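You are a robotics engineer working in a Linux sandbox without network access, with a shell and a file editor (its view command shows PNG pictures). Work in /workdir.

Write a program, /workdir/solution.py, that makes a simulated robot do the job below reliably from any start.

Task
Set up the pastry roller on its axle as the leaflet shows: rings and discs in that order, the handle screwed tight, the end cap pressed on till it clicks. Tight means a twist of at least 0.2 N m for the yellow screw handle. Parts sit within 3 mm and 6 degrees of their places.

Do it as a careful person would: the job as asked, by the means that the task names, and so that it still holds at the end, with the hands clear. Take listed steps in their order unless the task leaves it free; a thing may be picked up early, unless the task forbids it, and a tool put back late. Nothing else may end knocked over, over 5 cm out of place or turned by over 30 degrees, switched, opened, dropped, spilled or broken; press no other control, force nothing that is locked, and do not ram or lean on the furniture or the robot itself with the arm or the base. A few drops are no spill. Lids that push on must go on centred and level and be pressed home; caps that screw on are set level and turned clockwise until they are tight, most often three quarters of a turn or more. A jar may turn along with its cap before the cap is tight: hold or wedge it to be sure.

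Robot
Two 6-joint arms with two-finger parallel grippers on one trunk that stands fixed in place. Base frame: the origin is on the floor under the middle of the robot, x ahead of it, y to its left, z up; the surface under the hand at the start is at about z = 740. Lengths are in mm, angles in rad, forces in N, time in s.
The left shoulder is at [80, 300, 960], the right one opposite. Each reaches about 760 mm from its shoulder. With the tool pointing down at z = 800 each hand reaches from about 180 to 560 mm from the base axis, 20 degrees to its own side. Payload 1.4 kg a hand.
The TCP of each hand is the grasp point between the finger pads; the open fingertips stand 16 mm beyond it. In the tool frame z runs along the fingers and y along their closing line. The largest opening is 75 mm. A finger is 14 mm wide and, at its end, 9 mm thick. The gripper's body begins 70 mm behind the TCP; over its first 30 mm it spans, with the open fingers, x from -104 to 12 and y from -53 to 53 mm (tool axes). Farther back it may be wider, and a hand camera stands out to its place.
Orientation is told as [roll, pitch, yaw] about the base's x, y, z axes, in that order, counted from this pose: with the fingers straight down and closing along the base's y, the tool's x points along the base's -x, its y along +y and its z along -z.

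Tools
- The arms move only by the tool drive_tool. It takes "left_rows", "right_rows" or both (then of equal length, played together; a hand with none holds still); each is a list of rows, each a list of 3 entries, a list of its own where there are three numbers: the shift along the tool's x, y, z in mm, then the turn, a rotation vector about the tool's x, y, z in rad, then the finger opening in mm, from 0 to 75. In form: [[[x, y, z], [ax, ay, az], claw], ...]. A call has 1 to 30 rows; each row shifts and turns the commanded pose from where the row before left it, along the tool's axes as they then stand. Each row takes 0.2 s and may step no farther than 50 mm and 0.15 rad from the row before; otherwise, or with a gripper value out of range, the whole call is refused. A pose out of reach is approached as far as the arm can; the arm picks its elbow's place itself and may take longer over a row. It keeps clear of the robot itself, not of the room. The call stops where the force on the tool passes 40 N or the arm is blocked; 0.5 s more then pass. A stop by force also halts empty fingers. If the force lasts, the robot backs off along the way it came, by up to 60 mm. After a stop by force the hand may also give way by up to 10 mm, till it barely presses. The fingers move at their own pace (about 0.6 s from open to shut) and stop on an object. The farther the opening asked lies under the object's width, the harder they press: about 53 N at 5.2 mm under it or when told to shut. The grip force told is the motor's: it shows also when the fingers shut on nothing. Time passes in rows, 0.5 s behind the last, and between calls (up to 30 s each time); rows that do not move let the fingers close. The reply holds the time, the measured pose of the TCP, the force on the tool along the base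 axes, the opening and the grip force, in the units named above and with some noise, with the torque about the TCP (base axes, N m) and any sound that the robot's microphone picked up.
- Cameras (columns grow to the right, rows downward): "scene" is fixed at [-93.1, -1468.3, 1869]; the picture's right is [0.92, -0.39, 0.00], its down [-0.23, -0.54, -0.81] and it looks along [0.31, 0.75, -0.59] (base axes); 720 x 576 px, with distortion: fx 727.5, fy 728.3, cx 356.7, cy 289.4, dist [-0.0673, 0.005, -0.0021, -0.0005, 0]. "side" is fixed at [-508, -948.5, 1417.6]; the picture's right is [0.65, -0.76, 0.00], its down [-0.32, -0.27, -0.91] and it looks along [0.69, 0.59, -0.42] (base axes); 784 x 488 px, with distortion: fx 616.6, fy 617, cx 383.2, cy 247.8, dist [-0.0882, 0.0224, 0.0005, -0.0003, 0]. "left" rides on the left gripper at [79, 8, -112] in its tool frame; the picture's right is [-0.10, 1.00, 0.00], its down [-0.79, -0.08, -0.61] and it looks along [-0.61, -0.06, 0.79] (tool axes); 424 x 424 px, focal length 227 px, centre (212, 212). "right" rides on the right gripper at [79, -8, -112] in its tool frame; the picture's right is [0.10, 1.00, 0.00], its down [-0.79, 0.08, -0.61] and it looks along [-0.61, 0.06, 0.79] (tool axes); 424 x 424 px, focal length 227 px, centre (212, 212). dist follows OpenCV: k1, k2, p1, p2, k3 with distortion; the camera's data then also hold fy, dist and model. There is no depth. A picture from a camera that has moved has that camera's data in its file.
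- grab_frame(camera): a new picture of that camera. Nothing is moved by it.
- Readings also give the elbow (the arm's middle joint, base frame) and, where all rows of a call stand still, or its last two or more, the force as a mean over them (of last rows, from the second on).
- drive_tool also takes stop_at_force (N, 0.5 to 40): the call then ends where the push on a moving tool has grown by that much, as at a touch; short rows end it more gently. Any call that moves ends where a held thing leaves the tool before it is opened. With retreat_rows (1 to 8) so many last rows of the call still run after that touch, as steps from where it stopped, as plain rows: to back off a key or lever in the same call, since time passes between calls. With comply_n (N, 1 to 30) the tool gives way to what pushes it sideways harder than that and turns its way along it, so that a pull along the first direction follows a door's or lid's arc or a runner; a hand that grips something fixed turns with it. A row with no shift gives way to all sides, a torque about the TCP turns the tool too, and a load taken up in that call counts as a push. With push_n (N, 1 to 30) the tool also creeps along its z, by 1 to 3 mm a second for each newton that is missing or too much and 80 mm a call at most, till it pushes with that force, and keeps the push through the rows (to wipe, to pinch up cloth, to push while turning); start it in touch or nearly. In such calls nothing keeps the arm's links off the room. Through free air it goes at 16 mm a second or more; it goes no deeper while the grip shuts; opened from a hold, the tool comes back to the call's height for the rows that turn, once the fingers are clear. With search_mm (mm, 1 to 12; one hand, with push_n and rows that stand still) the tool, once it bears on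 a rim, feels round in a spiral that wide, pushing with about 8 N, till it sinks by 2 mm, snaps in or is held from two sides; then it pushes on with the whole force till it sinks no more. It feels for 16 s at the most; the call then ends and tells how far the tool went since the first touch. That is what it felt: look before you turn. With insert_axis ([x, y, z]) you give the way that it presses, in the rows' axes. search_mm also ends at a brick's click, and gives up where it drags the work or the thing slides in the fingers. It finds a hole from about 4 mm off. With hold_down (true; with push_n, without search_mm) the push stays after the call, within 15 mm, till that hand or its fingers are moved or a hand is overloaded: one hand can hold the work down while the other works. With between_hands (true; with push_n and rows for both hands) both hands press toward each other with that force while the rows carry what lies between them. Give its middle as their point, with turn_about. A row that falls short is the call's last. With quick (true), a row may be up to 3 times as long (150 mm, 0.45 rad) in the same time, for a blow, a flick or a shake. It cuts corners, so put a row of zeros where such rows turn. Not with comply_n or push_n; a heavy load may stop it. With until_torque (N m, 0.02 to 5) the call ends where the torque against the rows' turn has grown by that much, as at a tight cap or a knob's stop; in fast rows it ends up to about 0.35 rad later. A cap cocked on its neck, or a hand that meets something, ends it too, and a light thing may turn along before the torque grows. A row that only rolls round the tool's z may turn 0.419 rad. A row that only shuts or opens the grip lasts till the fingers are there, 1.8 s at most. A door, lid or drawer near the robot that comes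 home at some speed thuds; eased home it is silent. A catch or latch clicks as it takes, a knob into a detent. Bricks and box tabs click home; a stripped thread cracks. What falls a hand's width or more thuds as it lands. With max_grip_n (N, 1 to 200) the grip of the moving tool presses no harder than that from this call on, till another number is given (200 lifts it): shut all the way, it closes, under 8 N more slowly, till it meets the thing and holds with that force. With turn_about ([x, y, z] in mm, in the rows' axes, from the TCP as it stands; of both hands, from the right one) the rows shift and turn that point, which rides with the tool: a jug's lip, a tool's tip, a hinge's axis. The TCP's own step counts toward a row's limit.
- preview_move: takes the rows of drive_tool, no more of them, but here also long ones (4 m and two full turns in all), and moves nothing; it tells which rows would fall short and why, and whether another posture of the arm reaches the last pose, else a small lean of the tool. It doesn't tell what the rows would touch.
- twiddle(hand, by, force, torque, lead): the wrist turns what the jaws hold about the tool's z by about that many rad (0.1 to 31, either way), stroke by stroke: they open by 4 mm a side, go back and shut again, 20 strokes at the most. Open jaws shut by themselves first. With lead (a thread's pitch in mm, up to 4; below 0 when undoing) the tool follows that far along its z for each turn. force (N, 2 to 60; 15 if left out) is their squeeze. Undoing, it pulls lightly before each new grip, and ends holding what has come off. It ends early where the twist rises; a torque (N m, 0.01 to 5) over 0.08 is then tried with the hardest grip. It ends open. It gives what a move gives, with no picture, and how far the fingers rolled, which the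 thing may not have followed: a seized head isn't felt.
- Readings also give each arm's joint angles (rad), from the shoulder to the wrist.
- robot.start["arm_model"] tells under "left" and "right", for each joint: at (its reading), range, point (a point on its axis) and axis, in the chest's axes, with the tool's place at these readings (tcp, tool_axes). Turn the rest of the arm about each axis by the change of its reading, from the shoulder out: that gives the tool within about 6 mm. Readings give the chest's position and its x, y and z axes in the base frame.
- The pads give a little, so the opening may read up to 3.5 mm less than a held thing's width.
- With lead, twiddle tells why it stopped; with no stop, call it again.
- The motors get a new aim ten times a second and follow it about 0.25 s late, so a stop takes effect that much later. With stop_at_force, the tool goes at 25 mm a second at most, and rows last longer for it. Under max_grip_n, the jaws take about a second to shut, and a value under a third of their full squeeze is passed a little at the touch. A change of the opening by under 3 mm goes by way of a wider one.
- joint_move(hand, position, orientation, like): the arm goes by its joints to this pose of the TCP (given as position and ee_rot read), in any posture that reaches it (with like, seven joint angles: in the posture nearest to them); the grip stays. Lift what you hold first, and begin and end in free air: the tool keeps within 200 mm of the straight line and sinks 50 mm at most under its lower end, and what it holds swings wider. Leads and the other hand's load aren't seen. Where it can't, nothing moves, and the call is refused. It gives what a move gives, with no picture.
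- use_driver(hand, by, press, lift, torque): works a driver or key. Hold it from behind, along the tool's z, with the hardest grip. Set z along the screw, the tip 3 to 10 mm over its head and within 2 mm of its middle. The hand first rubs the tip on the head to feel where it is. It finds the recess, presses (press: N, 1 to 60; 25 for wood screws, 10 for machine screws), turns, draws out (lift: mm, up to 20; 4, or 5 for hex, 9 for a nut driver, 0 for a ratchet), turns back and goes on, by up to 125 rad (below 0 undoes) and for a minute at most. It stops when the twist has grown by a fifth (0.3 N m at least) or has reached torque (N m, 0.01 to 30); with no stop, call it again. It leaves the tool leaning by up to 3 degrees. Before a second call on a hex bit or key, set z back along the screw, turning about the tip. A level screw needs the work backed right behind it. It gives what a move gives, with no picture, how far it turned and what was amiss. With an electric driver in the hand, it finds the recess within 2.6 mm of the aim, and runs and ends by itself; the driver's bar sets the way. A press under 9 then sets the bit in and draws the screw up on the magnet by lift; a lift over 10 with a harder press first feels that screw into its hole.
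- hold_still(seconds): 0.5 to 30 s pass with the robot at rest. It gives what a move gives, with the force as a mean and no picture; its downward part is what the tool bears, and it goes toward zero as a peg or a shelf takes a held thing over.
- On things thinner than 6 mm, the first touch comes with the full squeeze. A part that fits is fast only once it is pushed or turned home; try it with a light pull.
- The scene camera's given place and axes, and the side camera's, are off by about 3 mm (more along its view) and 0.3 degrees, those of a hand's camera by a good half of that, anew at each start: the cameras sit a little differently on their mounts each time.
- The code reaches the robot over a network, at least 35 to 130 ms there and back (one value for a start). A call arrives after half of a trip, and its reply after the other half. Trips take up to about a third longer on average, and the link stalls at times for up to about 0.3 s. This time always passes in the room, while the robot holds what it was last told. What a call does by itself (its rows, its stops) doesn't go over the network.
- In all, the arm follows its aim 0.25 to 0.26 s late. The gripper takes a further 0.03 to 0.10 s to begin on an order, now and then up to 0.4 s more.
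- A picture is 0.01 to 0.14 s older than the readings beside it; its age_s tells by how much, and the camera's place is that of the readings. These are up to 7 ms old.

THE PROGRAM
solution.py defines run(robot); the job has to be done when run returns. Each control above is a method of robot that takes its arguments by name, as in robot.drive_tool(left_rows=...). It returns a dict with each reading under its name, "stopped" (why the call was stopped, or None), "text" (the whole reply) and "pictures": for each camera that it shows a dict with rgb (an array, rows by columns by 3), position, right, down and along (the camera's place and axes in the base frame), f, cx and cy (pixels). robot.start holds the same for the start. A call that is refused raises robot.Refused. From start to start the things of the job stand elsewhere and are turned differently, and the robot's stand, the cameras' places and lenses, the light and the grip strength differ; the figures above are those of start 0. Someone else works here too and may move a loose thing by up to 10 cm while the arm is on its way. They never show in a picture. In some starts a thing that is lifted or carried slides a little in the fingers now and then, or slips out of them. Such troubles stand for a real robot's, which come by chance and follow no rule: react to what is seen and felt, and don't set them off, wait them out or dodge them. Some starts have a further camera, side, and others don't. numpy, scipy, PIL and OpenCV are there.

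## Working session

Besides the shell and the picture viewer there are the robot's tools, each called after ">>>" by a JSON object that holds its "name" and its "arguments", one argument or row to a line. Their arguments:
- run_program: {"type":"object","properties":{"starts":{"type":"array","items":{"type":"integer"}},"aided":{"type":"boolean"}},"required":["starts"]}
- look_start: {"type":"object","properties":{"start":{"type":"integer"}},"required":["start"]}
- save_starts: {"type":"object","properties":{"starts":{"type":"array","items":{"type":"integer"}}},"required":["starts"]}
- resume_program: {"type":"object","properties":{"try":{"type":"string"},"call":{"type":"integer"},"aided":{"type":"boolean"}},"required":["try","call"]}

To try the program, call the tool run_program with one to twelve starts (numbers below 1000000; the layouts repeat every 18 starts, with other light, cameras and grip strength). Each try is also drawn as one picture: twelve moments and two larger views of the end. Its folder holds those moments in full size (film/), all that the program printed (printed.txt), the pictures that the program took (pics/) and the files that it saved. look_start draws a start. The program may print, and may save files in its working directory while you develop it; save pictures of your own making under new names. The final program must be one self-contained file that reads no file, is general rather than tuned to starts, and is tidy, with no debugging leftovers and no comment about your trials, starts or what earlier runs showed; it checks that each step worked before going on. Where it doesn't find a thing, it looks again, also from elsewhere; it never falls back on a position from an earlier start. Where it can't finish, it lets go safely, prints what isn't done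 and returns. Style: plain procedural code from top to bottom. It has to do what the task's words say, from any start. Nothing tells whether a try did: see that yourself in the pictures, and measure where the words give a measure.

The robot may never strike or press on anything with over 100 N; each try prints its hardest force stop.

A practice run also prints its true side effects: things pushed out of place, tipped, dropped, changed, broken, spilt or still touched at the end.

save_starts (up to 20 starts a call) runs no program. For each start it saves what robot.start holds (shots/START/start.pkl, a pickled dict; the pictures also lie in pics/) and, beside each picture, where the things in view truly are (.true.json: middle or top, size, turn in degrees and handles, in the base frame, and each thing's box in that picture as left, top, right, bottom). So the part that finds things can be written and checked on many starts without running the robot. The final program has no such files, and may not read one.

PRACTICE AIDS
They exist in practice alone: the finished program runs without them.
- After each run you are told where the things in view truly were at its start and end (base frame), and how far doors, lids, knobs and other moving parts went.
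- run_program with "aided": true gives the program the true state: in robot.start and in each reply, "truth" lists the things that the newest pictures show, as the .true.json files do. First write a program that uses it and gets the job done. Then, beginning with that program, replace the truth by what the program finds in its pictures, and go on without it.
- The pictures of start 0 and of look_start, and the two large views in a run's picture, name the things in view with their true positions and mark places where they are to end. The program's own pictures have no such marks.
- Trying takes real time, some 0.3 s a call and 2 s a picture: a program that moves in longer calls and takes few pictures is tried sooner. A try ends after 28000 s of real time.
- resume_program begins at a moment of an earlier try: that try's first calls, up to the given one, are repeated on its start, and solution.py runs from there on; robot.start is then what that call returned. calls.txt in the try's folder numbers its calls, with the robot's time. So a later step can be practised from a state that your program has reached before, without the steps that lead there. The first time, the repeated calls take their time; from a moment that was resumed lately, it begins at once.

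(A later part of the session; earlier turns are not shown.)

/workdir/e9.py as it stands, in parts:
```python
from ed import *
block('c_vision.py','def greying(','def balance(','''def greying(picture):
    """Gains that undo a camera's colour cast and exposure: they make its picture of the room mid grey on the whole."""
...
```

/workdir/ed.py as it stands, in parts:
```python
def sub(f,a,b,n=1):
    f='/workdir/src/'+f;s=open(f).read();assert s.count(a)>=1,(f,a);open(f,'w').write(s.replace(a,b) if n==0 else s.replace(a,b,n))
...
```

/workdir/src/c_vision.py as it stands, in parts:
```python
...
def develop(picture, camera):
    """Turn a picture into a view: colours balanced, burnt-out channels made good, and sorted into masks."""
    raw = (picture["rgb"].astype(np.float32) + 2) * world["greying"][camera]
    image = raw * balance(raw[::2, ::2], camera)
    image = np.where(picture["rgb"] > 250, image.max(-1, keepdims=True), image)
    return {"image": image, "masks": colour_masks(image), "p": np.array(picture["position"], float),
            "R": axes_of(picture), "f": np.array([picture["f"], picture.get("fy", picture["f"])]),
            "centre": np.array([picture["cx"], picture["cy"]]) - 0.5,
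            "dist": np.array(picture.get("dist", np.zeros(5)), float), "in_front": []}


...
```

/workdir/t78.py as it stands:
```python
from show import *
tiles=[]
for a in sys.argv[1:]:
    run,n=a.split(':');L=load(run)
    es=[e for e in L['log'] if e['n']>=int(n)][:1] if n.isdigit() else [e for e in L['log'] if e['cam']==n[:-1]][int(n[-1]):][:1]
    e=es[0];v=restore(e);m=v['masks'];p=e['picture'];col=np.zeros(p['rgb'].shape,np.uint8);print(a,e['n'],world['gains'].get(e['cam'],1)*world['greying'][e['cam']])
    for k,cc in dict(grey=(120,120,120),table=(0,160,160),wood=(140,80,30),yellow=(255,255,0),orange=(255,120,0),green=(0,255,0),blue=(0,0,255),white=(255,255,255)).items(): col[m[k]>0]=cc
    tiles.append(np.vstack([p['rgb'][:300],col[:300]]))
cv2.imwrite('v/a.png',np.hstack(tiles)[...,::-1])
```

```bash
cd /workdir && cat src/f_handling.py | head -330
```

```text
# ---------------------------------------------------------------- picking up

PAD = np.array([0.0, 0.0, 5.0])
GRIP_HEIGHT = {"white": 5, "disc": 5, "orange": 9, "green": 9, "blue": 9, "handle": 36, "cap": 8}
GRIP_WIDTH = {"white": 56, "disc": 52, "orange": 48, "green": 48, "blue": 48, "handle": 24, "cap": 28}
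TILTS = np.radians([-20, -15, -10, 0, 10, 20, 25, 30, 35, 40, 45, 50, 55, 60])


def swing_to(axis, start=UP):
    """The least rotation that takes the start direction to this axis."""
    cross = np.cross(start, axis)
    return rotation(cross / np.sinc(np.arctan2(norm(cross), start @ axis) / np.pi))


def open_for(kind):
    return min(75, GRIP_WIDTH[kind] + 20)


def grasp_pose(part, yaw, tilt):
    """The tool pose that takes a part across its axis, with the fingertips just clear of the ground."""
    axis = part["R"][:, 2]
    R = swing_to(axis) @ attitude(yaw, tilt)
    tips = (np.array([[x, y, 16] for x in (-6, 7) for y in (-0.5, 0.5)]) * [1, GRIP_WIDTH[part["kind"]] + 6, 1] - PAD)
    tips = part["p"] + tips @ np.swapaxes(R, -1, -2)
    lowest = part["p"][2] - RADIUS[part["kind"]] * norm(axis[:2])
    # Fingertips that reach under a white ring would pinch the disc that it is put on.
    under = 3 if part["kind"] == "white" else 8 if part.get("level", True) else 1
    ground = np.maximum(ground_at(tips), lowest - under)
    height = np.maximum(GRIP_HEIGHT[part["kind"]], (ground + 1.5 - tips[..., 2]).max(-1) / axis[2])
    return part["p"] + height[..., None] * axis - R @ PAD, R


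def way_out(R):
    """The side from which the hand comes to a part: from above, or along the fingers where they lean back."""
    return np.where(R[..., 2, :1] > 0, -R[..., 2], UP)


def in_tool(part, p, R):
    return {"kind": part["kind"], "p": (part["p"] - p) @ R, "R": R.T @ part["R"]}


def in_base(hand):
    (p, R), held = tool_pose(hand), arms[hand]["held"]
    return {"kind": held["kind"], "p": p + R @ held["p"], "R": R @ held["R"]}


def carry_pose(held, place, yaw):
    """The tool pose, heading along yaw, that has the held part upright at this place."""
    level = attitude(0.0, np.arctan2(-held["R"][0, 2], -held["R"][2, 2]))
    R = about(2, yaw) @ swing_to(UP, level @ held["R"][:, 2]) @ level
    return place - R @ held["p"], R


def next_seat():
    """Where the next part of the roller belongs."""
    return world["axle"]["p"] + (AXLE_SEAT + sum(HEIGHT[part["kind"]] for part in world["stack"])) * UP


def entry_of(kind):
    """Where a part's underside first meets what it goes onto."""
    return next_seat() if kind == "cap" else world["axle"]["p"] + AXLE_TIP * UP


def best_carry(hand, held, places, skip=None):
    """The heading from which the held part is best brought to all these places: (merit, yaw)."""
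    turns = np.radians(np.arange(-80, 81, 10))
    yaws, room = outward(hand, places[0]) + turns, 15
    for place in places:
        q = inverse(hand, *carry_pose(held, place, yaws), arms[hand]["errors"])
        room = np.minimum(room, clearance(hand, q, GRIP_WIDTH[held["kind"]] + 8, None, skip))
    merit = np.where(room > -2, 0.5 * room - 4 * turns ** 2 - overstretch(q) / 2, -99)
    return merit.max(), yaws[np.argmax(merit)]


def widest_stroke(hand, held):
    """The widest clockwise stroke of the handle, in whole sixths of a turn: (merit, first heading, last heading)."""
    yaws, room = outward(hand, next_seat()) + np.radians(np.arange(-100, 101, 5)), 99
    for place in (entry_of("handle") + 22 * UP, entry_of("handle") - 13 * UP):
        q = inverse(hand, *carry_pose(held, place, yaws), arms[hand]["errors"])
        room = np.minimum(room, clearance(hand, q, open_for("handle"), slack=0.1))
    for steps in (24, 12):
        starts = [k for k in range(steps, len(yaws)) if room[k - steps:k + 1].min() > 2]
        if starts:
            first = starts[len(starts) // 2]
            return steps - 20 + min(len(starts), 3), yaws[first], yaws[first - steps]
    return -99, None, None


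def onto_axle(hand, held):
    """How well, and from which heading, the held part can be put on the axle; the merit is -99 if not at all."""
    kind = held["kind"]
    if kind == "handle":
        return widest_stroke(hand, held)[:2]
    return best_carry(hand, held, [entry_of(kind) + 22 * UP, entry_of(kind) - (7 if kind == "cap" else 14) * UP])


def grasp_options(hand, part, skip=None):
    """Ways for a hand to take a part, best first: (merit, yaw, tilt).

    A disc is taken between two lobes. The handle is best taken on its flats, but the fingers can turn it there.
    """
    kind, ahead = part["kind"], outward(hand, part["p"])
    own = swing_to(part["R"][:, 2]).T @ part["R"]
    square = np.arctan2(own[1, 0], own[0, 0]) + (kind == "disc") * np.pi / 12 - ahead
    step = np.pi / 6 if kind == "disc" else np.pi / 18
    turns = wrap(square, step) * (kind in SYMMETRY) + step * np.arange(-10, 11)
    askew = abs(wrap(turns - square, np.pi / 3)) * (kind == "handle")
    usable = (abs(turns) < 1.8) & (askew < 0.4)
    turn, askew, tilt = np.array([[*pair, tilt] for pair in zip(turns[usable], askew[usable]) for tilt in TILTS]).T
    p, R = grasp_pose(part, ahead + turn, tilt)
    postures = inverse(hand, p + np.multiply.outer([0, 20, 45], way_out(R)), np.array([R] * 3), arms[hand]["errors"])
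    room = clearance(hand, postures, open_for(kind), None, skip or part).min(0)
    bite = (HEIGHT[kind] - 3.5 * (kind == "disc") - (p + R @ PAD - part["p"]) @ part["R"][:, 2]
            + 11 * np.cos(tilt) + 7 * np.sin(tilt))
    merit = np.minimum(room, 10) - 3 * turn ** 2 + np.minimum(bite, 9) - 12 * abs(tilt - 0.55) - 25 * askew
    merit -= overstretch(postures[0]) + 2 * np.maximum(3 - room, 0)
    for place, failed_yaw, failed_tilt in arms[hand]["failed grasps"]:
        merit -= 15 * (norm(place - part["p"]) < 10) * (np.hypot(ahead + turn - failed_yaw, tilt - failed_tilt) < 0.3)
    return sorted(zip(merit[room > -1], (ahead + turn)[room > -1], tilt[room > -1]), reverse=True)


def plan_direct(hand, part, skip=None):
    """The best grasp with which this hand can also put the part on the axle: (merit, yaw, tilt) or None."""
    plans = {}
    for merit, yaw, tilt in grasp_options(hand, part, skip):
        if tilt not in plans:
            held = in_tool(part, *grasp_pose(part, yaw, tilt))
            plans[tilt] = (merit + onto_axle(hand, held)[0], yaw, tilt)
    return max((plan for plan in plans.values() if plan[0] > -50), default=None)


def free_places(kind, skip=None):
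    """Empty pegs, or for the handle and the cap empty cells between them."""
    board = world["board"]
    cells = np.array([[x, y, 0] for x in (-1, 1) for y in (-1, 1)]) * PEG_PITCH / 2 + BOARD_TOP * UP
    return [place for place in (pegs() if kind in ORDER else board["p"] + cells @ board["R"].T)
            if all(norm((other["p"] - place)[:2]) > RADIUS[kind] + RADIUS[other["kind"]] + 8
                   for other in world["parts"] if other is not skip)]


def at_its_turn(kind, judge):
    """What judge gives once the roller has grown up to the turn of this kind of part."""
    stack = world["stack"]
    for earlier in world["wanted"][:world["wanted"].index(kind)]:
        world["stack"] = world["stack"] + [new_thing(earlier, next_seat())]
    verdict = judge()
    world["stack"] = stack
    return verdict


def ease_from(part, place):
    """How well a part could be taken from this place straight to the axle; -99 if not at all."""
    moved = new_thing(part["kind"], place)
    plans = at_its_turn(part["kind"], lambda: [plan_direct(hand, moved, part) for hand in SIDE])
    return max((plan[0] for plan in plans if plan), default=-99)


def will_be_shut_in(part):
    """Whether the growing roller is going to leave hardly any way to grasp a part."""
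    def ways():
        return sum(len(grasp_options(hand, part)) for hand in SIDE)

    return at_its_turn(part["kind"], ways) < min(4, ways())


def readiness(hand):
    """The merit of using a hand that is calibrated, or already at work."""
    return 8 * bool(arms[hand]["sightings"]) + 2 * (hand == world["at work"])


def plan_relay(part):
    """How to bring a part to a place on the board from where it can go on the axle: (hand, yaw, tilt, place)."""
    onward = [(ease_from(part, place), place) for place in free_places(part["kind"], part)]
    best = (-50, None)
    for hand in SIDE:
        tried = set()
        for merit, yaw, tilt in grasp_options(hand, part):
            if tilt not in tried:
                tried.add(tilt)
                held = in_tool(part, *grasp_pose(part, yaw, tilt))
                for further, place in onward:
                    total = merit + further + best_carry(hand, held, [place, place + 30 * UP], part)[0]
                    total += readiness(hand)
                    if total > best[0]:
                        best = (total, (hand, yaw, tilt, place))
    return best[1]


def plan(part):
    """The hand and grasp for a part and, where it cannot go straight on the axle, a place to set it down first."""
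    direct = [(found[0] + readiness(hand), hand, *found[1:]) for hand in SIDE if (found := plan_direct(hand, part))]
    return (*max(direct)[1:], None) if direct else plan_relay(part)


def make_room(robot, hand):
    """Get the other arm out of this one's way."""
    other = "left" if hand == "right" else "right"
    if world["at work"] != hand and not park(robot, other):
        raise Unfinished(f"the {other} arm cannot be moved out of the way")
    world["at work"] = hand


def ready(robot, hand):
    """Make an arm fit for work."""
    make_room(robot, hand)
    if not arms[hand]["sightings"]:
        calibrate(robot, hand)


def go_to(robot, hand, p, R):
    return travel(robot, hand, inverse(hand, p, R, arms[hand]["errors"]))


def forget(part):
    world["parts"] = [other for other in world["parts"] if other is not part]


def draw_back(robot, hand):
    """Take the empty hand up or back, whichever has more room."""
    arm, (p, R) = arms[hand], tool_pose(hand)
    ways = np.array([45 * UP, 30 * UP - 30 * R[:, 2], -55 * R[:, 2]])
    q = inverse(hand, p + ways, np.array([R] * 3), arm["errors"])
    room = clearance(hand, q, arm["claw"], slack=0.0)
    if room.max() > -99:
        glide(robot, hand, p + ways[np.argmax(np.minimum(room, 25) - overstretch(q))], R)


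def let_go(robot, hand):
    arm = arms[hand]
    relax(robot, hand)
    set_claw(robot, hand, open_for(arm["held"]["kind"]) if arm["held"] else 75)
    arm["held"] = None
    draw_back(robot, hand)


def gripping(hand):
    """Whether the fingers stand as wide as the part that they should hold."""
    arm = arms[hand]
    return bool(arm["held"]) and abs(arm["width"] - GRIP_WIDTH[arm["held"]["kind"]] + 3) < 9


def check_hold(hand, view):
    """Whether the part is still in the fingers; notes how it now sits there.

    The farther a fit has the part slide or tip, the better it must match the picture to be believed.
    """
    if not gripping(hand):
        return False
    held, view = arms[hand]["held"], from_the_tool(hand, view)
    best = fit_closely(view, held, [0.7, 0.5, 0.7, 0.01, 0.01, 0.05], (), (2, 2))
    merit = best["score"]
    kept = merit  #D
    shifts = [(0, 0, 0), (-4, 2, 0), (4, -2, 0), (3, 5, 0), (-3, -5, 0), (0, 0, 0.25), (0, 0, -0.25)]
    for enough, shifts in ((0.9, shifts), (0.75, 2 * np.array(shifts[1:] + [(4, 2, 0), (-4, -2, 0)]))):
        for x, z, lean in shifts if best["score"] < enough else []:
            for turn in (0, SYMMETRY[held["kind"]] / 2) if held["kind"] in SYMMETRY else (0,):
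                guess = nudged({**held, "R": held["R"] @ about(2, turn)}, np.array([x, 0, z, 0, lean, 0]))
                slid = fit_closely(view, guess, [3, 0.7, 3, 0.02, 0.06, 0.1], (), (5, 3, 2, 2))
                doubt = 0.05 + 0.008 * norm(slid["p"] - held["p"]) + 0.5 * norm((slid["R"] - held["R"])[:, 2])
                if slid["score"] - doubt > merit:
                    best, merit = slid, slid["score"] - doubt
    say("  hold", held["p"], best["p"] - held["p"], best["R"][:, 2] - held["R"][:, 2], "%.2f %.2f" % (kept, best["score"]), arms[hand]["width"])  #D
    arms[hand]["held"] = best
    return True


def confirm(robot, hand, part):
    """Look at a part from close by and bring the list of parts up to date. True if it lies as it was seen."""
    view = photograph(robot, hand)
    take_bearing(hand, view)
    seen = examine(view, part, fixtures() + [other for other in world["parts"] if other is not part])
    say("  seen", part["kind"], seen["p"], seen["p"] - part["p"], seen["R"][:, 2], "%.2f" % seen["score"], seen["level"], seen["dbg"])  #D
    same = norm(seen["p"] - part["p"]) < 10 and norm(seen["R"][:, 2] - part["R"][:, 2]) < 0.15
    forget(part)
    if seen["score"] > 0.55:
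        part.update(seen, score=1.2)
        world["parts"].append(part)
    update_parts(view)
    return same and seen["score"] > 0.55


def pick(robot, hand, part, yaw, tilt):
    """Take a part. False if it is no longer as it was seen, or the fingers did not get it."""
    arm, kind, before = arms[hand], part["kind"], part["R"]
    p, R = grasp_pose(part, yaw, tilt)
    arm["claw"], out = open_for(kind), way_out(R)
    if not (go_to(robot, hand, p + 45 * out, R) and confirm(robot, hand, part)):
        return False
    if kind in SYMMETRY:
        yaw += wrap(rotation_vector(part["R"] @ before.T)[2], SYMMETRY[kind])
    p, R = grasp_pose(part, yaw, tilt)
    if clearance(hand, inverse(hand, p, R, arm["errors"])[None], arm["claw"], None, part, slack=0.02) < -4:
        say("  no room")  #D
        return False
    glide(robot, hand, p + (HEIGHT[kind] / 4 + 14) * out, R)
    glide(robot, hand, p + 2 * out, R, step=6)
    if not settle(robot, hand, p, R, across=1.5):
        glide(robot, hand, p + 45 * out, R)
        return False
    set_claw(robot, hand, 0)
    held = arm["held"] = in_tool(part, *tool_pose(hand))
    held["p"][1] = -HEIGHT[kind] / 2 * held["R"][1, 2]
    if kind == "handle":
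        held["R"] = held["R"] @ about(2, -wrap(np.arctan2(held["R"][1, 0], held["R"][1, 1]), np.pi / 3))
    forget(part)
    say("  grip", arm["width"], tool_pose(hand)[0] - p)  #D
    if gripping(hand):
        glide(robot, hand, p + 14 * UP, R, step=5, push=0)
        glide(robot, hand, p + 40 * out, R)
    return check_hold(hand, photograph(robot, hand))


def line_up(robot, hand, place, yaw):
    """Bring the held part to just over a place. Gives the tool pose that has it at that place, or None."""
    arm = arms[hand]
    if not go_to(robot, hand, *carry_pose(arm["held"], place + 22 * UP, yaw)):
        return None
    for gap in (10, 4):
        view = photograph(robot, hand)
        if not check_hold(hand, view):
            return None
        if gap == 10:
            take_bearing(hand, view)
        p, R = carry_pose(arm["held"], place, yaw)
        glide(robot, hand, p + gap * UP, R, step=6)
    return (p, R) if gripping(hand) else None


def stir(robot, hand, p, R, radii, push):
```

```bash
cd /workdir && cat src/f_handling.py | tail -n +331
```

```text
    """Feel round in widening circles, bearing down lightly, until the held part sinks in."""
    rest = tool_pose(hand)[0][2]
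    for radius in radii:
        places = np.r_[p[:2], rest] + np.vstack([circle(radius, 0, 12), np.zeros((1, 3))])
        trace(robot, hand, places, np.array([R] * len(places)), push=push)
        say("  stir", radius, tool_pose(hand)[0] - p, arms[hand]["force"])  #D
        if tool_pose(hand)[0][2] < rest - 3:
            return True
    return False


def sink(robot, hand, p, R, radii):
    """Lower the held part to this pose over a rim that it may catch on."""
    glide(robot, hand, p, R, step=3, push=0)
    say("  sink", tool_pose(hand)[0] - p, arms[hand]["force"])  #D
    return tool_pose(hand)[0][2] < p[2] + 4 or stir(robot, hand, p, R, radii, 4)


def set_down(robot, hand, place):
    """Put the held part on a peg, the board or the table. False if it cannot be brought there."""
    arm = arms[hand]
    kind = arm["held"]["kind"]
    merit, yaw = best_carry(hand, arm["held"], [place, place + 30 * UP])
    pose = line_up(robot, hand, place + 8 * UP, yaw) if merit > -50 else None
    if pose is None:
        return False
    p, R = pose
    settle(robot, hand, p + 4 * UP, R)
    fingertips = p[2] + 16 * R[2, 2] - 7 * abs(R[2, 0])
    sink(robot, hand, p - min(7.5, fingertips - ground_at(place) - 1) * UP, R, (2, 4))
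    world["parts"].append({**new_thing(kind, place), "score": 0.6, "level": True})
    world["moved"].add(kind)
    let_go(robot, hand)
    return True


def room_on_table(places, skip=None):
    """How far these places on the table lie from anything else."""
    room = [beyond_board(places), outside(abs(from_stand(places)[:, :2]) - PLATE[:2]), before_leaflet(places),
            on_map(world["from clutter"], places) * on_map(world["bare"], places)]
    room += [norm((places - part["p"])[:, :2]) - RADIUS[part["kind"]] for part in world["parts"] if part is not skip]
    return np.min(room, 0)


def put_aside(robot, hand):
    """Free the hand: set what it holds on the board, else on the table, else on whatever lies under it."""
    arm = arms[hand]
    if not arm["held"]:
        return
    kind, table = arm["held"]["kind"], TABLE_GRID[::6, ::6].reshape(-1, 3)
    for places in (free_places(kind), table[room_on_table(table) > RADIUS[kind] + 25]):
        for place in sorted(places, key=lambda place: norm(place - tool_pose(hand)[0]))[:9]:
            if gripping(hand) and set_down(robot, hand, place):
                return
    p, R = tool_pose(hand)
    if gripping(hand):
        glide(robot, hand, p - (in_base(hand)["p"][2] - TABLE_Z) * UP, R, step=5, push=0, stop_at_force=12)
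    world["last seen"][kind] = np.r_[p[:2], TABLE_Z]
    let_go(robot, hand)


# ---------------------------------------------------------------- parts that are missing or out of reach

def is_missing(kind):
    return sum(part["kind"] == kind for part in world["parts"]) < world["wanted"].count(kind)


def look_over(robot, place):
    """Look at a place on the table with whichever hand can, and list the parts there."""
    for hand in sorted(SIDE, key=lambda hand: hand != world["at work"]):
        if len(viewpoints(hand, place, 240, 430)):
            ready(robot, hand)
            arms[hand]["claw"] = 75
            view = look_at(robot, hand, place, 240, 430)
            if view:
                return update_parts(view)


def hints(robot, kind):
    """Places where the fixed cameras show something like this part that is not yet accounted for."""
    park(robot, world["at work"])
    found = []
    for camera in world["fixed cameras"]:
        view = develop(robot.grab_frame(camera=camera)["pictures"][camera], camera)
        found += spot(view, kind, TABLE_Z + BOARD_TOP, fixtures())[:4]
    return [p for _, p in sorted(found, key=lambda hint: -hint[0])
            if all(norm((part["p"] - p)[:2]) > 30 for part in world["parts"])]


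def search(robot, kind):
    """Look for a part: where it was last, where the fixed cameras suggest, then all round the board."""
    def visit(places):
        for place in places:
            if is_missing(kind):
                say(" SEARCH", kind, place)  #D
                look_over(robot, place)

    visit([world["last seen"].pop(kind)] if kind in world["last seen"] else [])
    visit(hints(robot, kind) if is_missing(kind) else [])
    around = np.vstack([np.zeros(3), circle(200, 0, 6), circle(340, 0, 8)]) + world["board"]["p"]
    visit(around[in_workspace(around)])
    if not any(part["kind"] == kind for part in world["parts"]):
        raise Unfinished(f"the {NAMES[kind]} is not to be found")


def slides_freely(part, pull):
    """Whether a part can slide this far over the table without meeting anything."""
    return room_on_table(part["p"] + np.linspace(0.2, 1, 9)[:, None] * pull, part).min() > RADIUS[part["kind"]] + 3


def hooked(part, R):
    """The TCP's place when a corner of the shut fingertips rests in a ring's hole."""
    return part["p"] + max(HEIGHT[part["kind"]] - 6, 4) * UP - R @ FINGERTIP[0]


def plan_drag(part):
    """How a fingertip can draw a ring to where it can be gripped: (hand, tool axes, pull) or None."""
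    pulls = [pull for length in (30, 50, 75, 100) for pull in circle(length, 0, 20) if slides_freely(part, pull)]
    gains = [max([-99] + [option[0] for hand in SIDE for option in grasp_options(hand, moved, part)[:1]])
             for moved in (new_thing(part["kind"], part["p"] + pull) for pull in pulls)]
    turn, tilt, roll = (grid.ravel() for grid in np.meshgrid(np.arange(-1.2, 1.3, 0.15), np.arange(0.3, 1.1, 0.08),
                                                             np.arange(-0.6, 0.7, 0.15)))
    best = (-30, None)
    for hand in SIDE:
        R = attitude(outward(hand, part["p"]) + turn, tilt) @ about(2, roll)

        def room(shift, axes):
            q = inverse(hand, hooked(part, axes) + shift, axes, arms[hand]["errors"])
            return clearance(hand, q, 0, None, part, slack=0.03)

        R = R[np.minimum(room(0 * UP, R), room(45 * UP, R)) > 0]
        for gain, pull in zip(gains, pulls) if len(R) else []:
            least = np.min([room(shift, R) for shift in (0 * UP, pull / 2, pull, pull + 30 * UP)], 0)
            merit = np.where(least > 0, gain + np.minimum(least, 12) - 10 * abs(R[:, 2, 1]) - norm(pull) / 25, -99)
            if merit.max() > best[0]:
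                best = (merit.max(), (hand, R[np.argmax(merit)], pull))
                world['dbg'] = (gain, least[np.argmax(merit)])  #D
    return best[1]


def drag(robot, part):
    """Draw a ring that no hand can grip to a better place, with a fingertip in its hole."""
    way = plan_drag(part) if part["kind"] != "handle" else None
    if way is None:
        raise Unfinished(f"the {NAMES[part['kind']]} lies out of reach")
    hand, R, pull = way
    world["last seen"][part["kind"]] = part["p"]
    say("DRAG", hand, part["p"], pull, R[:, 2], R[2, 1])  #D
    if hand != world["at work"]:
        return ready(robot, hand)
    arms[hand]["claw"] = 60
    if not (go_to(robot, hand, hooked(part, R) + 45 * UP, R) and confirm(robot, hand, part)):
        return
    set_claw(robot, hand, 0, force=10)
    p = hooked(part, R)
    glide(robot, hand, p + 12 * UP, R)
    settle(robot, hand, p + 12 * UP, R, across=1.5, upright=3)
    glide(robot, hand, p, R, step=4, push=3)
    say("  hooked", tool_pose(hand)[0] - p, arms[hand]["force"])  #D
    glide(robot, hand, p + pull, R, step=4, push=3)
    say("  drawn", tool_pose(hand)[0] - p - pull, arms[hand]["force"])  #D
    glide(robot, hand, p + pull + 40 * UP, R, step=8)
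    part["p"] = world["last seen"][part["kind"]] = part["p"] + pull
    set_claw(robot, hand, 60)
    confirm(robot, hand, part)


def take(robot, part, way):
    """Take the next step of a plan for a part. True if the hand then holds it, ready for the axle."""
    hand, yaw, tilt, place = way
    origin = world["last seen"][part["kind"]] = part["p"]
    say("PLAN", part["kind"], part["p"], way)  #D
    if hand != world["at work"]:
        ready(robot, hand)
        return False
    if not pick(robot, hand, part, yaw, tilt):
        arms[hand]["failed grasps"].append((origin, yaw, tilt))
    elif place is None:
        return True
    else:
        set_down(robot, hand, place)
    put_aside(robot, hand)
    return False


def fetch(robot, kind):
    """Get a part of this kind into a hand that can put it on the axle; gives that hand."""
    for _ in range(12):
        if is_missing(kind):
            search(robot, kind)
        options = [(plan(part), part) for part in world["parts"] if part["kind"] == kind]
        way, part = min(options, key=lambda option: 2 if option[0] is None else option[0][3] is not None)
        if way is None:
            drag(robot, part)
        elif take(robot, part, way):
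            return way[0]
    raise Unfinished(f"the {NAMES[kind]} cannot be picked up")


def rescue_parts(robot):
    """Move to the board any part that the growing roller would put out of reach."""
    for _ in range(4):
        options = [(way, part) for part in world["parts"] if will_be_shut_in(part) and (way := plan_relay(part))]
        if not options:
            return
        take(robot, options[0][1], options[0][0])


# ---------------------------------------------------------------- putting parts on

# Places to try for a hole, ahead of and beside its forecast. Pictures tell distance less well than direction.
HOPS = [(0, 0), (3, 0), (1.5, 2.5), (1.5, -2.5), (-3, 0), (6, 0), (-1.5, 2.5), (-1.5, -2.5), (0, 0), (4.5, 2.5),
        (4.5, -2.5), (-6, 0), (-4.5, 2.5), (-4.5, -2.5)]


def is_caught(robot, hand):
    """Whether the held part is on a pin: it does not follow when the hand is drawn to both sides."""
    (p, R), ends = tool_pose(hand), []
    for side in (9, -9, 0):
        places = np.linspace(tool_pose(hand)[0], p + side * heading(yaw_and_tilt(R)[0] + np.pi / 2), 6)[1:]
        trace(robot, hand, places, np.array([R] * 5), push=0)
        ends.append(tool_pose(hand)[0])
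    say("  span %.1f" % norm(ends[0] - ends[1]), arms[hand]["force"])  #D
    return norm(ends[0] - ends[1]) < 12


def find_hole(robot, hand, p, R):
    """Lower the held part on the tip below it, in new places until it goes over. Gives the TCP's place, or None."""
    held, rim = arms[hand]["held"], p[2]
    for hop in HOPS:
        shift = about(2, yaw_and_tilt(R)[0]) @ [*hop, 0]
        settle(robot, hand, np.r_[(p + shift)[:2], rim + 4], R)
        sink(robot, hand, p + shift - 8 * UP, R, (2, 4) if held["kind"] in ORDER else ())
        say("  hop", hop, tool_pose(hand)[0] - p)  #D
        if not gripping(hand):
            break
        rim = max(rim, tool_pose(hand)[0][2])
        if tool_pose(hand)[0][2] < rim - 3.3 and (held["kind"] != "handle" or is_caught(robot, hand)):
            held["p"] = held["p"] - shift @ R
            return p + shift
        glide(robot, hand, np.r_[(p + shift)[:2], rim + 4], R, step=4, push=0)
    return None


def slide_on(robot, hand, p, R):
    """Take the held ring or disc down the axle as far as the hand has room. True once it is well on."""
    tip, seat = entry_of(arms[hand]["held"]["kind"]), next_seat()
    if not sink(robot, hand, p - min(24, tip[2] - seat[2] - 1) * UP, R, (1.5, 2.5, 3.5)):
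        return check_hold(hand, photograph(robot, hand)) and in_base(hand)["p"][2] < tip[2] - 11
    fingertips = p[2] + 16 * R[2, 2] - 7 * abs(R[2, 0])
    deepest = min(min(fingertips, tip[2]) - seat[2] - 2, ((tip - p) @ R[:, 2] + 58) / -R[2, 2])
    if deepest > 26:
        glide(robot, hand, p - deepest * UP, R, step=8, push=0, stop_at_force=20)
    say("  down", deepest, tool_pose(hand)[0] - p, arms[hand]["force"])  #D
    return True
```

View /workdir/v/a.png

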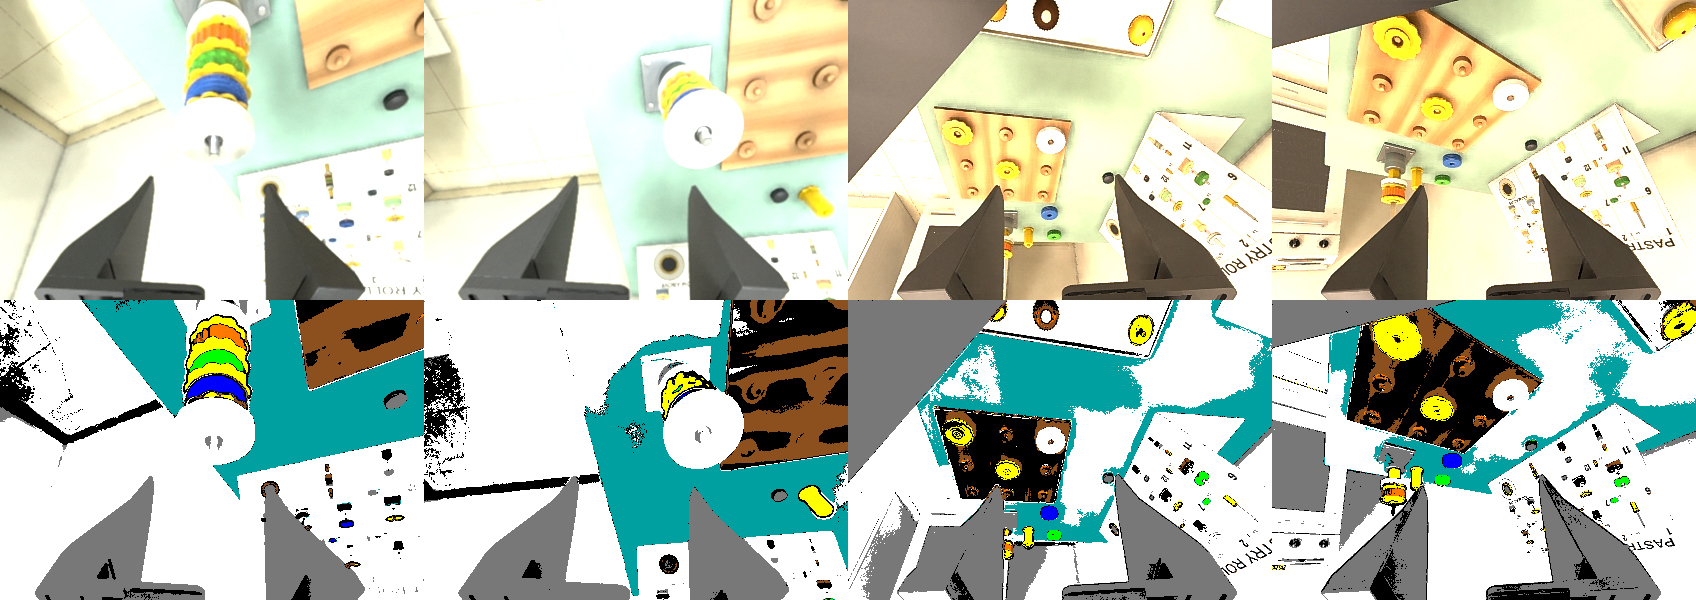

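```bash
cd /workdir && cat src/g_screwing.py
```

```text
def swing(robot, hand, place, R, step=0.11, **options):
    """Turn the hand about the upright axis through a place, until it has these tool axes."""
    turn = rotation_vector(R @ tool_pose(hand)[1].T)[2]
    axes = about(2, np.linspace(-turn, 0, int(abs(turn) / step) + 2)[1:]) @ R
    return trace(robot, hand, place - axes @ arms[hand]["held"]["p"], axes, **options)


def twist_borne(robot, hand, place):
    """The torque that the gripped handle sets against a small, steady clockwise turn of the hand's aim."""
    axes = about(2, -np.minimum(0.025 * np.arange(1, 8), 0.1)) @ tool_pose(hand)[1]
    trace(robot, hand, place - axes @ arms[hand]["held"]["p"], axes, push=0)
    torque = arms[hand]["torque"][2]
    relax(robot, hand)
    return torque


def regrip(robot, hand, place, R):
    """Let go of the handle on the thread, turn back to these tool axes and take hold again. True if it is held."""
    for attempt in range(3):
        relax(robot, hand)
        set_claw(robot, hand, open_for("handle"))
        swing(robot, hand, place, R)
        if attempt:
            take_bearing(hand, photograph(robot, hand))
        settle(robot, hand, place - R @ arms[hand]["held"]["p"], R, across=1.2, upright=2.5)
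        set_claw(robot, hand, 0)
        if gripping(hand):
            return True
    return False


def screw_on(robot, hand, p, R):
    """Turn the held handle, which sits on the axle's tip, stroke by stroke until it is tight."""
    arm, tip = arms[hand], entry_of("handle")
    _, first, last = widest_stroke(hand, arm["held"])
    stroke = np.pi / 3 if first is None else first - last
    ahead = about(2, -stroke) @ R
    place = np.r_[tip[:2], in_base(hand)["p"][2]]
    cocked = not swing(robot, hand, place, ahead, push=4, until_torque=0.4)
    friction = [arm["torque"][2]]
    say("  thread", cocked, in_base(hand)["p"] - tip, arm["force"], arm["torque"])  #D
    if cocked or not check_hold(hand, photograph(robot, hand)) or not is_caught(robot, hand):
        swing(robot, hand, place, about(2, 0.1) @ R, push=0)
        return False
    place = next_seat() + 4 * UP
    arm["held"]["p"] = PAD - GRIP_HEIGHT["handle"] * arm["held"]["R"][:, 2]
    for _ in range(int(10 * 2 * np.pi / stroke)):
        if not regrip(robot, hand, place, R):
            break
        for _ in range(4):
            if swing(robot, hand, place, ahead, push=4, until_torque=0.3):
                friction.append(arm["torque"][2])
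                say("  stroke", len(friction), in_base(hand)["p"] - place, arm["force"], arm["torque"], arm["width"])  #D
                break
            twist = twist_borne(robot, hand, place) - np.median(friction)
            say("  twist", twist, np.median(friction))  #D
            if twist > TIGHT:
                return True
    let_go(robot, hand)
    raise Unfinished("the screw handle does not get tight")


def press_on(robot, hand, p, R):
    """Press the held cap, which sits on the handle's spigot, harder and harder until it clicks or starts to skid."""
    seat = tool_pose(hand)[0]
    for force in (10, 15, 20, 25, 30):
        steady = trace(robot, hand, np.array([[*p[:2], seat[2]]] * 5), np.array([R] * 5), push=force)
        say("  press", force, tool_pose(hand)[0] - seat, arms[hand]["force"], world["heard"])  #D
        if has_clicked() or not steady or norm((tool_pose(hand)[0] - seat)[:2]) > 4 + force / 10:
            break
    return has_clicked()


def has_clicked():
    """Whether the cap was heard to snap home, and not to pop off again."""
    return max(world["heard"].rfind("snap"), world["heard"].rfind("click")) > world["heard"].rfind("pop")


def put_on(robot, hand):
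    """Take the held part to the axle and fit it. Where that fails the hand backs off, still holding what it has."""
    kind = arms[hand]["held"]["kind"]
    merit, yaw = onto_axle(hand, arms[hand]["held"])
    pose = line_up(robot, hand, entry_of(kind), yaw) if merit > -50 else None
    if pose is None:
        return False
    world["heard"] = ""
    p, R = find_hole(robot, hand, *pose), pose[1]
    if p is not None and {"handle": screw_on, "cap": press_on}.get(kind, slide_on)(robot, hand, p, R):
        return True
    glide(robot, hand, np.r_[tool_pose(hand)[0][:2], pose[0][2] + 22], R, step=6, push=0)
    return False


def seat_of(kind):
    return next_seat() - SPIGOT * UP * (kind == "cap")


def on_the_axle(view, kind):
    """The best fit of a part of this kind on the axle, anywhere from its seat up to where it enters."""
    seat, fits = seat_of(kind), []
    for rise in np.arange(0, entry_of(kind)[2] - seat[2] + 3, 4):
        part, share = fit_thing(view, new_thing(kind, seat + rise * UP), [1, 1, 2, 0.02, 0.02, 0.1], fixtures(), (3, 2))
        part = fit_closely(view, part, [1, 1, 1, 0.02, 0.02, 0.1], fixtures())
        if kind == "white":  # its colour has no outline against a pale wall, so its face is judged too
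            face = project(view, part["p"] + circle(17, HEIGHT[kind]))
            share = max(share, sample(view["masks"]["grey"], face).mean() - 0.2)
        fits.append({**part, "score": min(part["score"], share + 0.3), "level": False})
        if fits[0]["score"] > 0.75:
            break
    best = max(fits, key=lambda fit: fit["score"])  #D
    say("  on axle", kind, best["p"] - seat, best["R"][:, 2], "%.2f" % best["score"], len(fits))  #D
    return max(fits, key=lambda fit: fit["score"])


def check_seat(robot, hand, kind, view):
    """Whether a part has reached its seat, by up to three views. One that hangs at the tip counts as loose again."""
    fits, views = [], [view] if view else []
    for _ in range(3):
        if len(views) <= len(fits):
            view = look_at(robot, hand, seat_of(kind), 190, 300, [view["q"] for view in views])
            views += [view] if view else []
        fits += [on_the_axle(view, kind) for view in views[len(fits):]]
        low = fits and fits[-1]["score"] > 0.55 and fits[-1]["p"][2] < seat_of(kind)[2] + 3
        if low and (kind != "cap" or has_clicked()):
            R = fits[-1]["R"]
            world["stack"].append({"kind": kind, "p": seat_of(kind), "R": swing_to(UP, R[:, 2]) @ R})
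            world["wanted"].remove(kind)
            return True
    best = max(fits, key=lambda fit: fit["score"], default={"score": 0})
    if best["score"] > 0.7:
        if kind == "handle" or best["p"][2] < entry_of(kind)[2] - 25:
            raise Unfinished(f"the {NAMES[kind]} is stuck short of its seat")
        world["parts"].append(best)
    return False


def mount(robot, kind):
    """Put the next part on the roller and see that it sits in its place."""
    for _ in range(6):
        hand = fetch(robot, kind)
        if put_on(robot, hand):
            let_go(robot, hand)
            if check_seat(robot, hand, kind, photograph(robot, hand)):
                return
        else:
            put_aside(robot, hand)
            if kind in ORDER and is_missing(kind) and check_seat(robot, hand, kind, None):
                return
    raise Unfinished(f"the {NAMES[kind]} does not go on")
```

```bash
cd /workdir && cp -r src src_040 && python3 - <<'EOF'
from ed import *
sub('c_vision.py','''    image = np.where(picture["rgb"] > 250, image.max(-1, keepdims=True), image)
''','''    burnt = picture["rgb"] > 250
    image = np.where(burnt, image.max(-1, keepdims=True), image)
    likely_red = image[..., 1] * np.clip(image[..., 1] / image[..., 2], 1, 1.19)
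    image[..., 0] = np.maximum(image[..., 0], burnt[..., 0] * likely_red)
''')
EOF
python3 build.py x10.py && python3 t78.py 040_start1000:267 040_start1000:269 040_start1013:left0 040_start1013:left2; cat t73.py | head -40
```

```text
040_start1000:267 267 [0.7  0.68 0.74]
040_start1000:269 269 [0.67 0.66 0.71]
040_start1013:left0 122 [0.61 0.69 0.86]
040_start1013:left2 126 [0.6  0.68 0.84]
import sys,json,glob,numpy as np
import core as N, core_old as O
from PIL import Image
def pic(f):
    d=json.load(open(f[:-4]+'.json'));d['rgb']=np.array(Image.open(f).convert('RGB'));return d
for D in sorted(glob.glob('runs/033_*')+glob.glob('runs/032_*')):
    for M in (N,O): M.world.clear();M.world.update(tints={},gains={})
    N.world['greying']={f.split('_')[-1][:-4]:N.greying(pic(f)) for f in glob.glob(D+'/pics/000_*.png')}
    G=[];Dm=[];nog=0
    for f in sorted(glob.glob(D+'/pics/*.png'),key=lambda f:int(f.split('/')[-1].split('_')[0])):
        if '/000_' in f: continue
        c=f.split('_')[-1][:-4];p=pic(f);a,b=N.develop(p,c),O.develop(p,c)
        nog+=c not in N.world['gains']
        g=N.world['gains'].get(c,1)*N.world['greying'][c]/O.world['gains'].get(c,1);G.append(abs(np.log(g)).max())
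        Dm.append([abs(a['masks'][k]-b['masks'][k]).mean() for k in a['masks']])
    print(D[5:],len(G),'nogain',nog,'gain diff max %.3f'%max(G),'mask diff %',(100*np.max(Dm,0)).round(2))
print(list(a['masks']))
```

View /workdir/v/a.png

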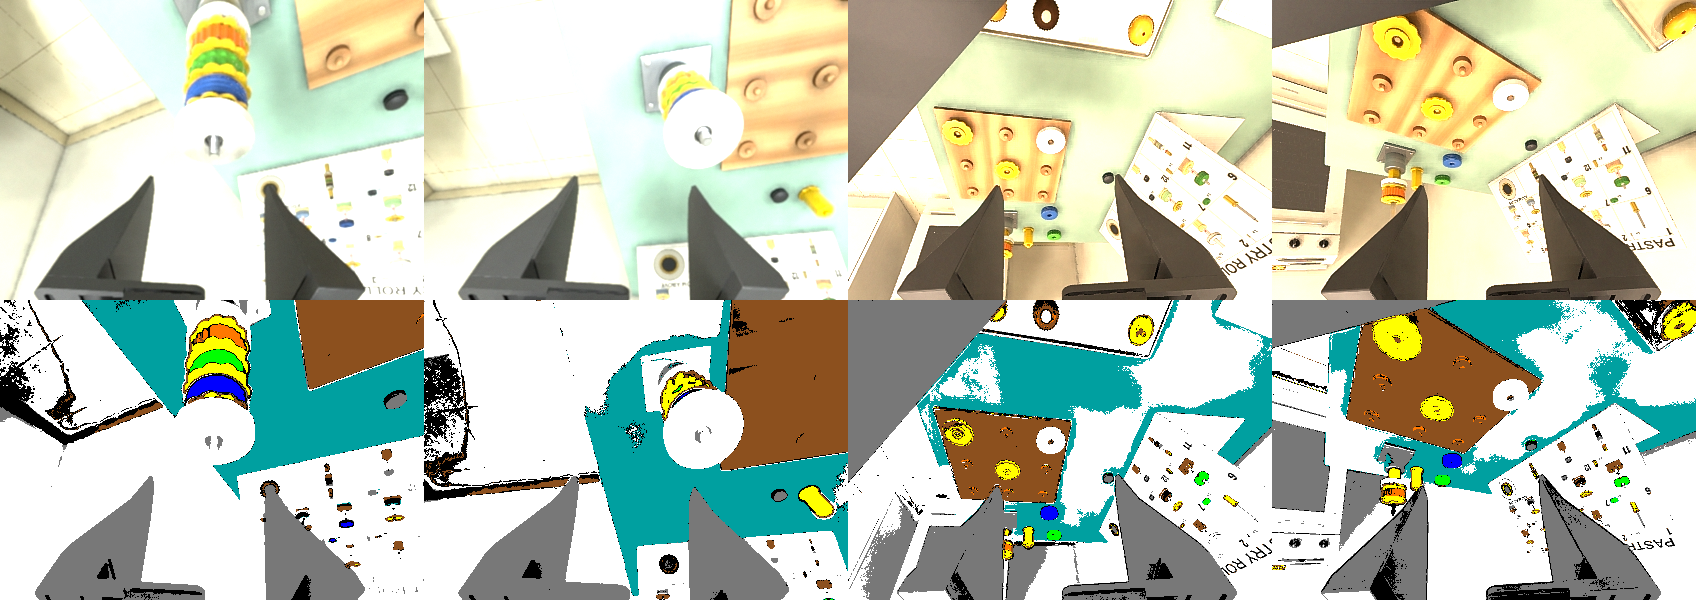

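>>> {"name": "run_program", "arguments": {
  "starts": [1013,1000,1008],
  "aided": true
}}

```text
start 1013: the program ran to its end; ended at 1091 s after 544 calls; force stops 0; side effects: none; picture: runs/041_start1013/film.png
truly, at the start (base frame, mm): white guide ring middle [427.0, 0.0, 761.0], turned -45.0 degrees; yellow fluted disc middle [244.0, 61.0, 761.0], turned -45.0 degrees; orange ribbed ring middle [449.0, -141.0, 749.0], turned -163.0 degrees; yellow fluted disc middle [366.0, 61.0, 761.0], turned -45.0 degrees; green dotted ring middle [672.0, -44.0, 749.0], turned 24.0 degrees; yellow fluted disc middle [487.0, 61.0, 761.0], turned -45.0 degrees; blue grooved ring middle [564.0, 22.0, 749.0], turned 110.0 degrees; yellow fluted disc middle [305.0, 0.0, 761.0], turned -45.0 degrees; white guide ring middle [365.0, 183.0, 761.0], turned -45.0 degrees; yellow screw handle middle [599.0, -91.0, 772.0], turned -43.0 degrees; black end cap middle [547.0, 220.0, 749.0], turned -137.0 degrees; wooden peg board middle [366.0, 61.0, 751.0], turned -45.0 degrees; roller axle middle [509.0, -102.0, 844.0], turned -45.0 degrees; brown cocoa cookie middle [117.0, 202.0, 757.0], turned -45.0 degrees; yellow pineapple cookie middle [164.0, 249.0, 757.0], turned -45.0 degrees; brown cocoa cookie middle [211.0, 296.0, 757.0], turned -45.0 degrees
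truly, at the end (base frame, mm): white guide ring middle [509.0, -102.0, 923.0], turned -33.0 degrees; yellow fluted disc middle [509.0, -102.0, 829.0], turned -119.0 degrees; orange ribbed ring middle [509.0, -102.0, 843.0], turned -179.0 degrees; yellow fluted disc middle [509.0, -102.0, 857.0], turned -57.0 degrees; green dotted ring middle [509.0, -102.0, 871.0], turned 13.0 degrees; yellow fluted disc middle [509.0, -102.0, 885.0], turned -93.0 degrees; blue grooved ring middle [509.0, -102.0, 899.0], turned 91.0 degrees; yellow fluted disc middle [509.0, -102.0, 913.0], turned -89.0 degrees; white guide ring middle [509.0, -102.0, 819.0], turned -115.0 degrees; yellow screw handle middle [509.0, -102.0, 960.0], turned -21.0 degrees; black end cap middle [509.0, -102.0, 992.0], turned -170.0 degrees; brown cocoa cookie middle [257.0, 436.0, 757.0], turned -45.0 degrees; yellow pineapple cookie middle [211.0, 389.0, 757.0], turned -45.0 degrees; yellow pineapple cookie middle [304.0, 389.0, 757.0], turned -45.0 degrees; white sugar cookie middle [164.0, 342.0, 757.0], turned -45.0 degrees; leaflet middle [275.0, 696.0, 873.0], turned -45.0 degrees
mode overwarm
The roller is set up.

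start 1000: the program ran to its end; ended at 820 s after 387 calls; force stops 0; side effects: none; picture: runs/041_start1000/film.png
truly, at the start (base frame, mm): white guide ring middle [410.0, -378.0, 761.0], turned -87.0 degrees; yellow fluted disc middle [315.0, -211.0, 761.0], turned -87.0 degrees; orange ribbed ring middle [492.0, -525.0, 749.0], turned -9.0 degrees; yellow fluted disc middle [406.0, -292.0, 761.0], turned -87.0 degrees; green dotted ring middle [612.0, -474.0, 749.0], turned -64.0 degrees; yellow fluted disc middle [496.0, -373.0, 761.0], turned -87.0 degrees; blue grooved ring middle [425.0, -91.0, 749.0], turned 30.0 degrees; yellow fluted disc middle [320.0, -296.0, 761.0], turned -87.0 degrees; white guide ring middle [487.0, -202.0, 761.0], turned -87.0 degrees; yellow screw handle middle [606.0, -241.0, 772.0], turned 105.0 degrees; black end cap middle [601.0, -295.0, 749.0], turned -109.0 degrees; roller axle middle [388.0, -482.0, 844.0], turned -90.0 degrees; clear gift box middle [383.0, 228.0, 758.0], turned -90.0 degrees; wooden peg board middle [406.0, -292.0, 751.0], turned -87.0 degrees; red divider strip middle [517.0, 323.0, 760.0], turned -90.0 degrees; yellow pineapple cookie middle [326.0, 76.0, 757.0], turned -90.0 degrees
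truly, at the end (base frame, mm): white guide ring middle [388.0, -482.0, 819.0], turned -86.0 degrees; yellow fluted disc middle [388.0, -482.0, 885.0], turned -167.0 degrees; orange ribbed ring middle [387.0, -482.0, 843.0], turned 30.0 degrees; yellow fluted disc middle [387.0, -482.0, 857.0], turned -105.0 degrees; green dotted ring middle [388.0, -482.0, 871.0], turned -77.0 degrees; yellow fluted disc middle [387.0, -482.0, 829.0], turned -77.0 degrees; blue grooved ring middle [388.0, -482.0, 899.0], turned -33.0 degrees; yellow fluted disc middle [388.0, -482.0, 913.0], turned -145.0 degrees; white guide ring middle [388.0, -482.0, 923.0], turned -162.0 degrees; yellow screw handle middle [388.0, -482.0, 960.0], turned 83.0 degrees; black end cap middle [388.0, -482.0, 993.0], turned -138.0 degrees; roller axle middle [388.0, -482.0, 844.0], turned -93.0 degrees; wooden peg board middle [406.0, -291.0, 751.0], turned -87.0 degrees; clear gift box middle [383.0, 228.0, 758.0], turned -90.0 degrees
mode over
The roller is set up.

start 1008: the program ran to its end; ended at 778 s after 387 calls; force stops 0; side effects: none; picture: runs/041_start1008/film.png
truly, at the start (base frame, mm): white guide ring middle [401.0, -313.0, 761.0], turned -94.0 degrees; yellow fluted disc middle [328.0, -135.0, 761.0], turned -94.0 degrees; orange ribbed ring middle [521.0, -450.0, 749.0], turned -167.0 degrees; yellow fluted disc middle [407.0, -227.0, 761.0], turned -94.0 degrees; green dotted ring middle [475.0, -41.0, 749.0], turned 1.0 degrees; yellow fluted disc middle [487.0, -320.0, 761.0], turned -94.0 degrees; blue grooved ring middle [320.0, -406.0, 749.0], turned 18.0 degrees; yellow fluted disc middle [322.0, -221.0, 761.0], turned -94.0 degrees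; white guide ring middle [500.0, -148.0, 761.0], turned -94.0 degrees; yellow screw handle middle [624.0, -367.0, 772.0], turned 151.0 degrees; black end cap middle [489.0, -537.0, 749.0], turned -15.0 degrees; clear gift box middle [383.0, 278.0, 758.0], turned -90.0 degrees; roller axle middle [388.0, -432.0, 844.0], turned -90.0 degrees; yellow pineapple cookie middle [326.0, 126.0, 757.0], turned -90.0 degrees; wooden peg board middle [407.0, -227.0, 751.0], turned -94.0 degrees; brown cocoa cookie middle [392.0, 126.0, 757.0], turned -90.0 degrees
truly, at the end (base frame, mm): white guide ring middle [388.0, -432.0, 923.0], turned -117.0 degrees; yellow fluted disc middle [388.0, -432.0, 829.0], turned -159.0 degrees; orange ribbed ring middle [388.0, -432.0, 843.0], turned -153.0 degrees; yellow fluted disc middle [388.0, -432.0, 885.0], turned -137.0 degrees; green dotted ring middle [388.0, -432.0, 871.0], turned -56.0 degrees; yellow fluted disc middle [388.0, -432.0, 913.0], turned -70.0 degrees; blue grooved ring middle [388.0, -432.0, 899.0], turned 26.0 degrees; yellow fluted disc middle [388.0, -432.0, 857.0], turned -159.0 degrees; white guide ring middle [388.0, -432.0, 819.0], turned -147.0 degrees; yellow screw handle middle [388.0, -432.0, 960.0], turned 153.0 degrees; black end cap middle [388.0, -432.0, 992.0], turned -38.0 degrees; roller axle middle [388.0, -432.0, 844.0], turned -93.0 degrees; clear gift box middle [383.0, 278.0, 758.0], turned -90.0 degrees; red divider strip middle [517.0, 373.0, 760.0], turned -90.0 degrees
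mode over
The roller is set up.
```

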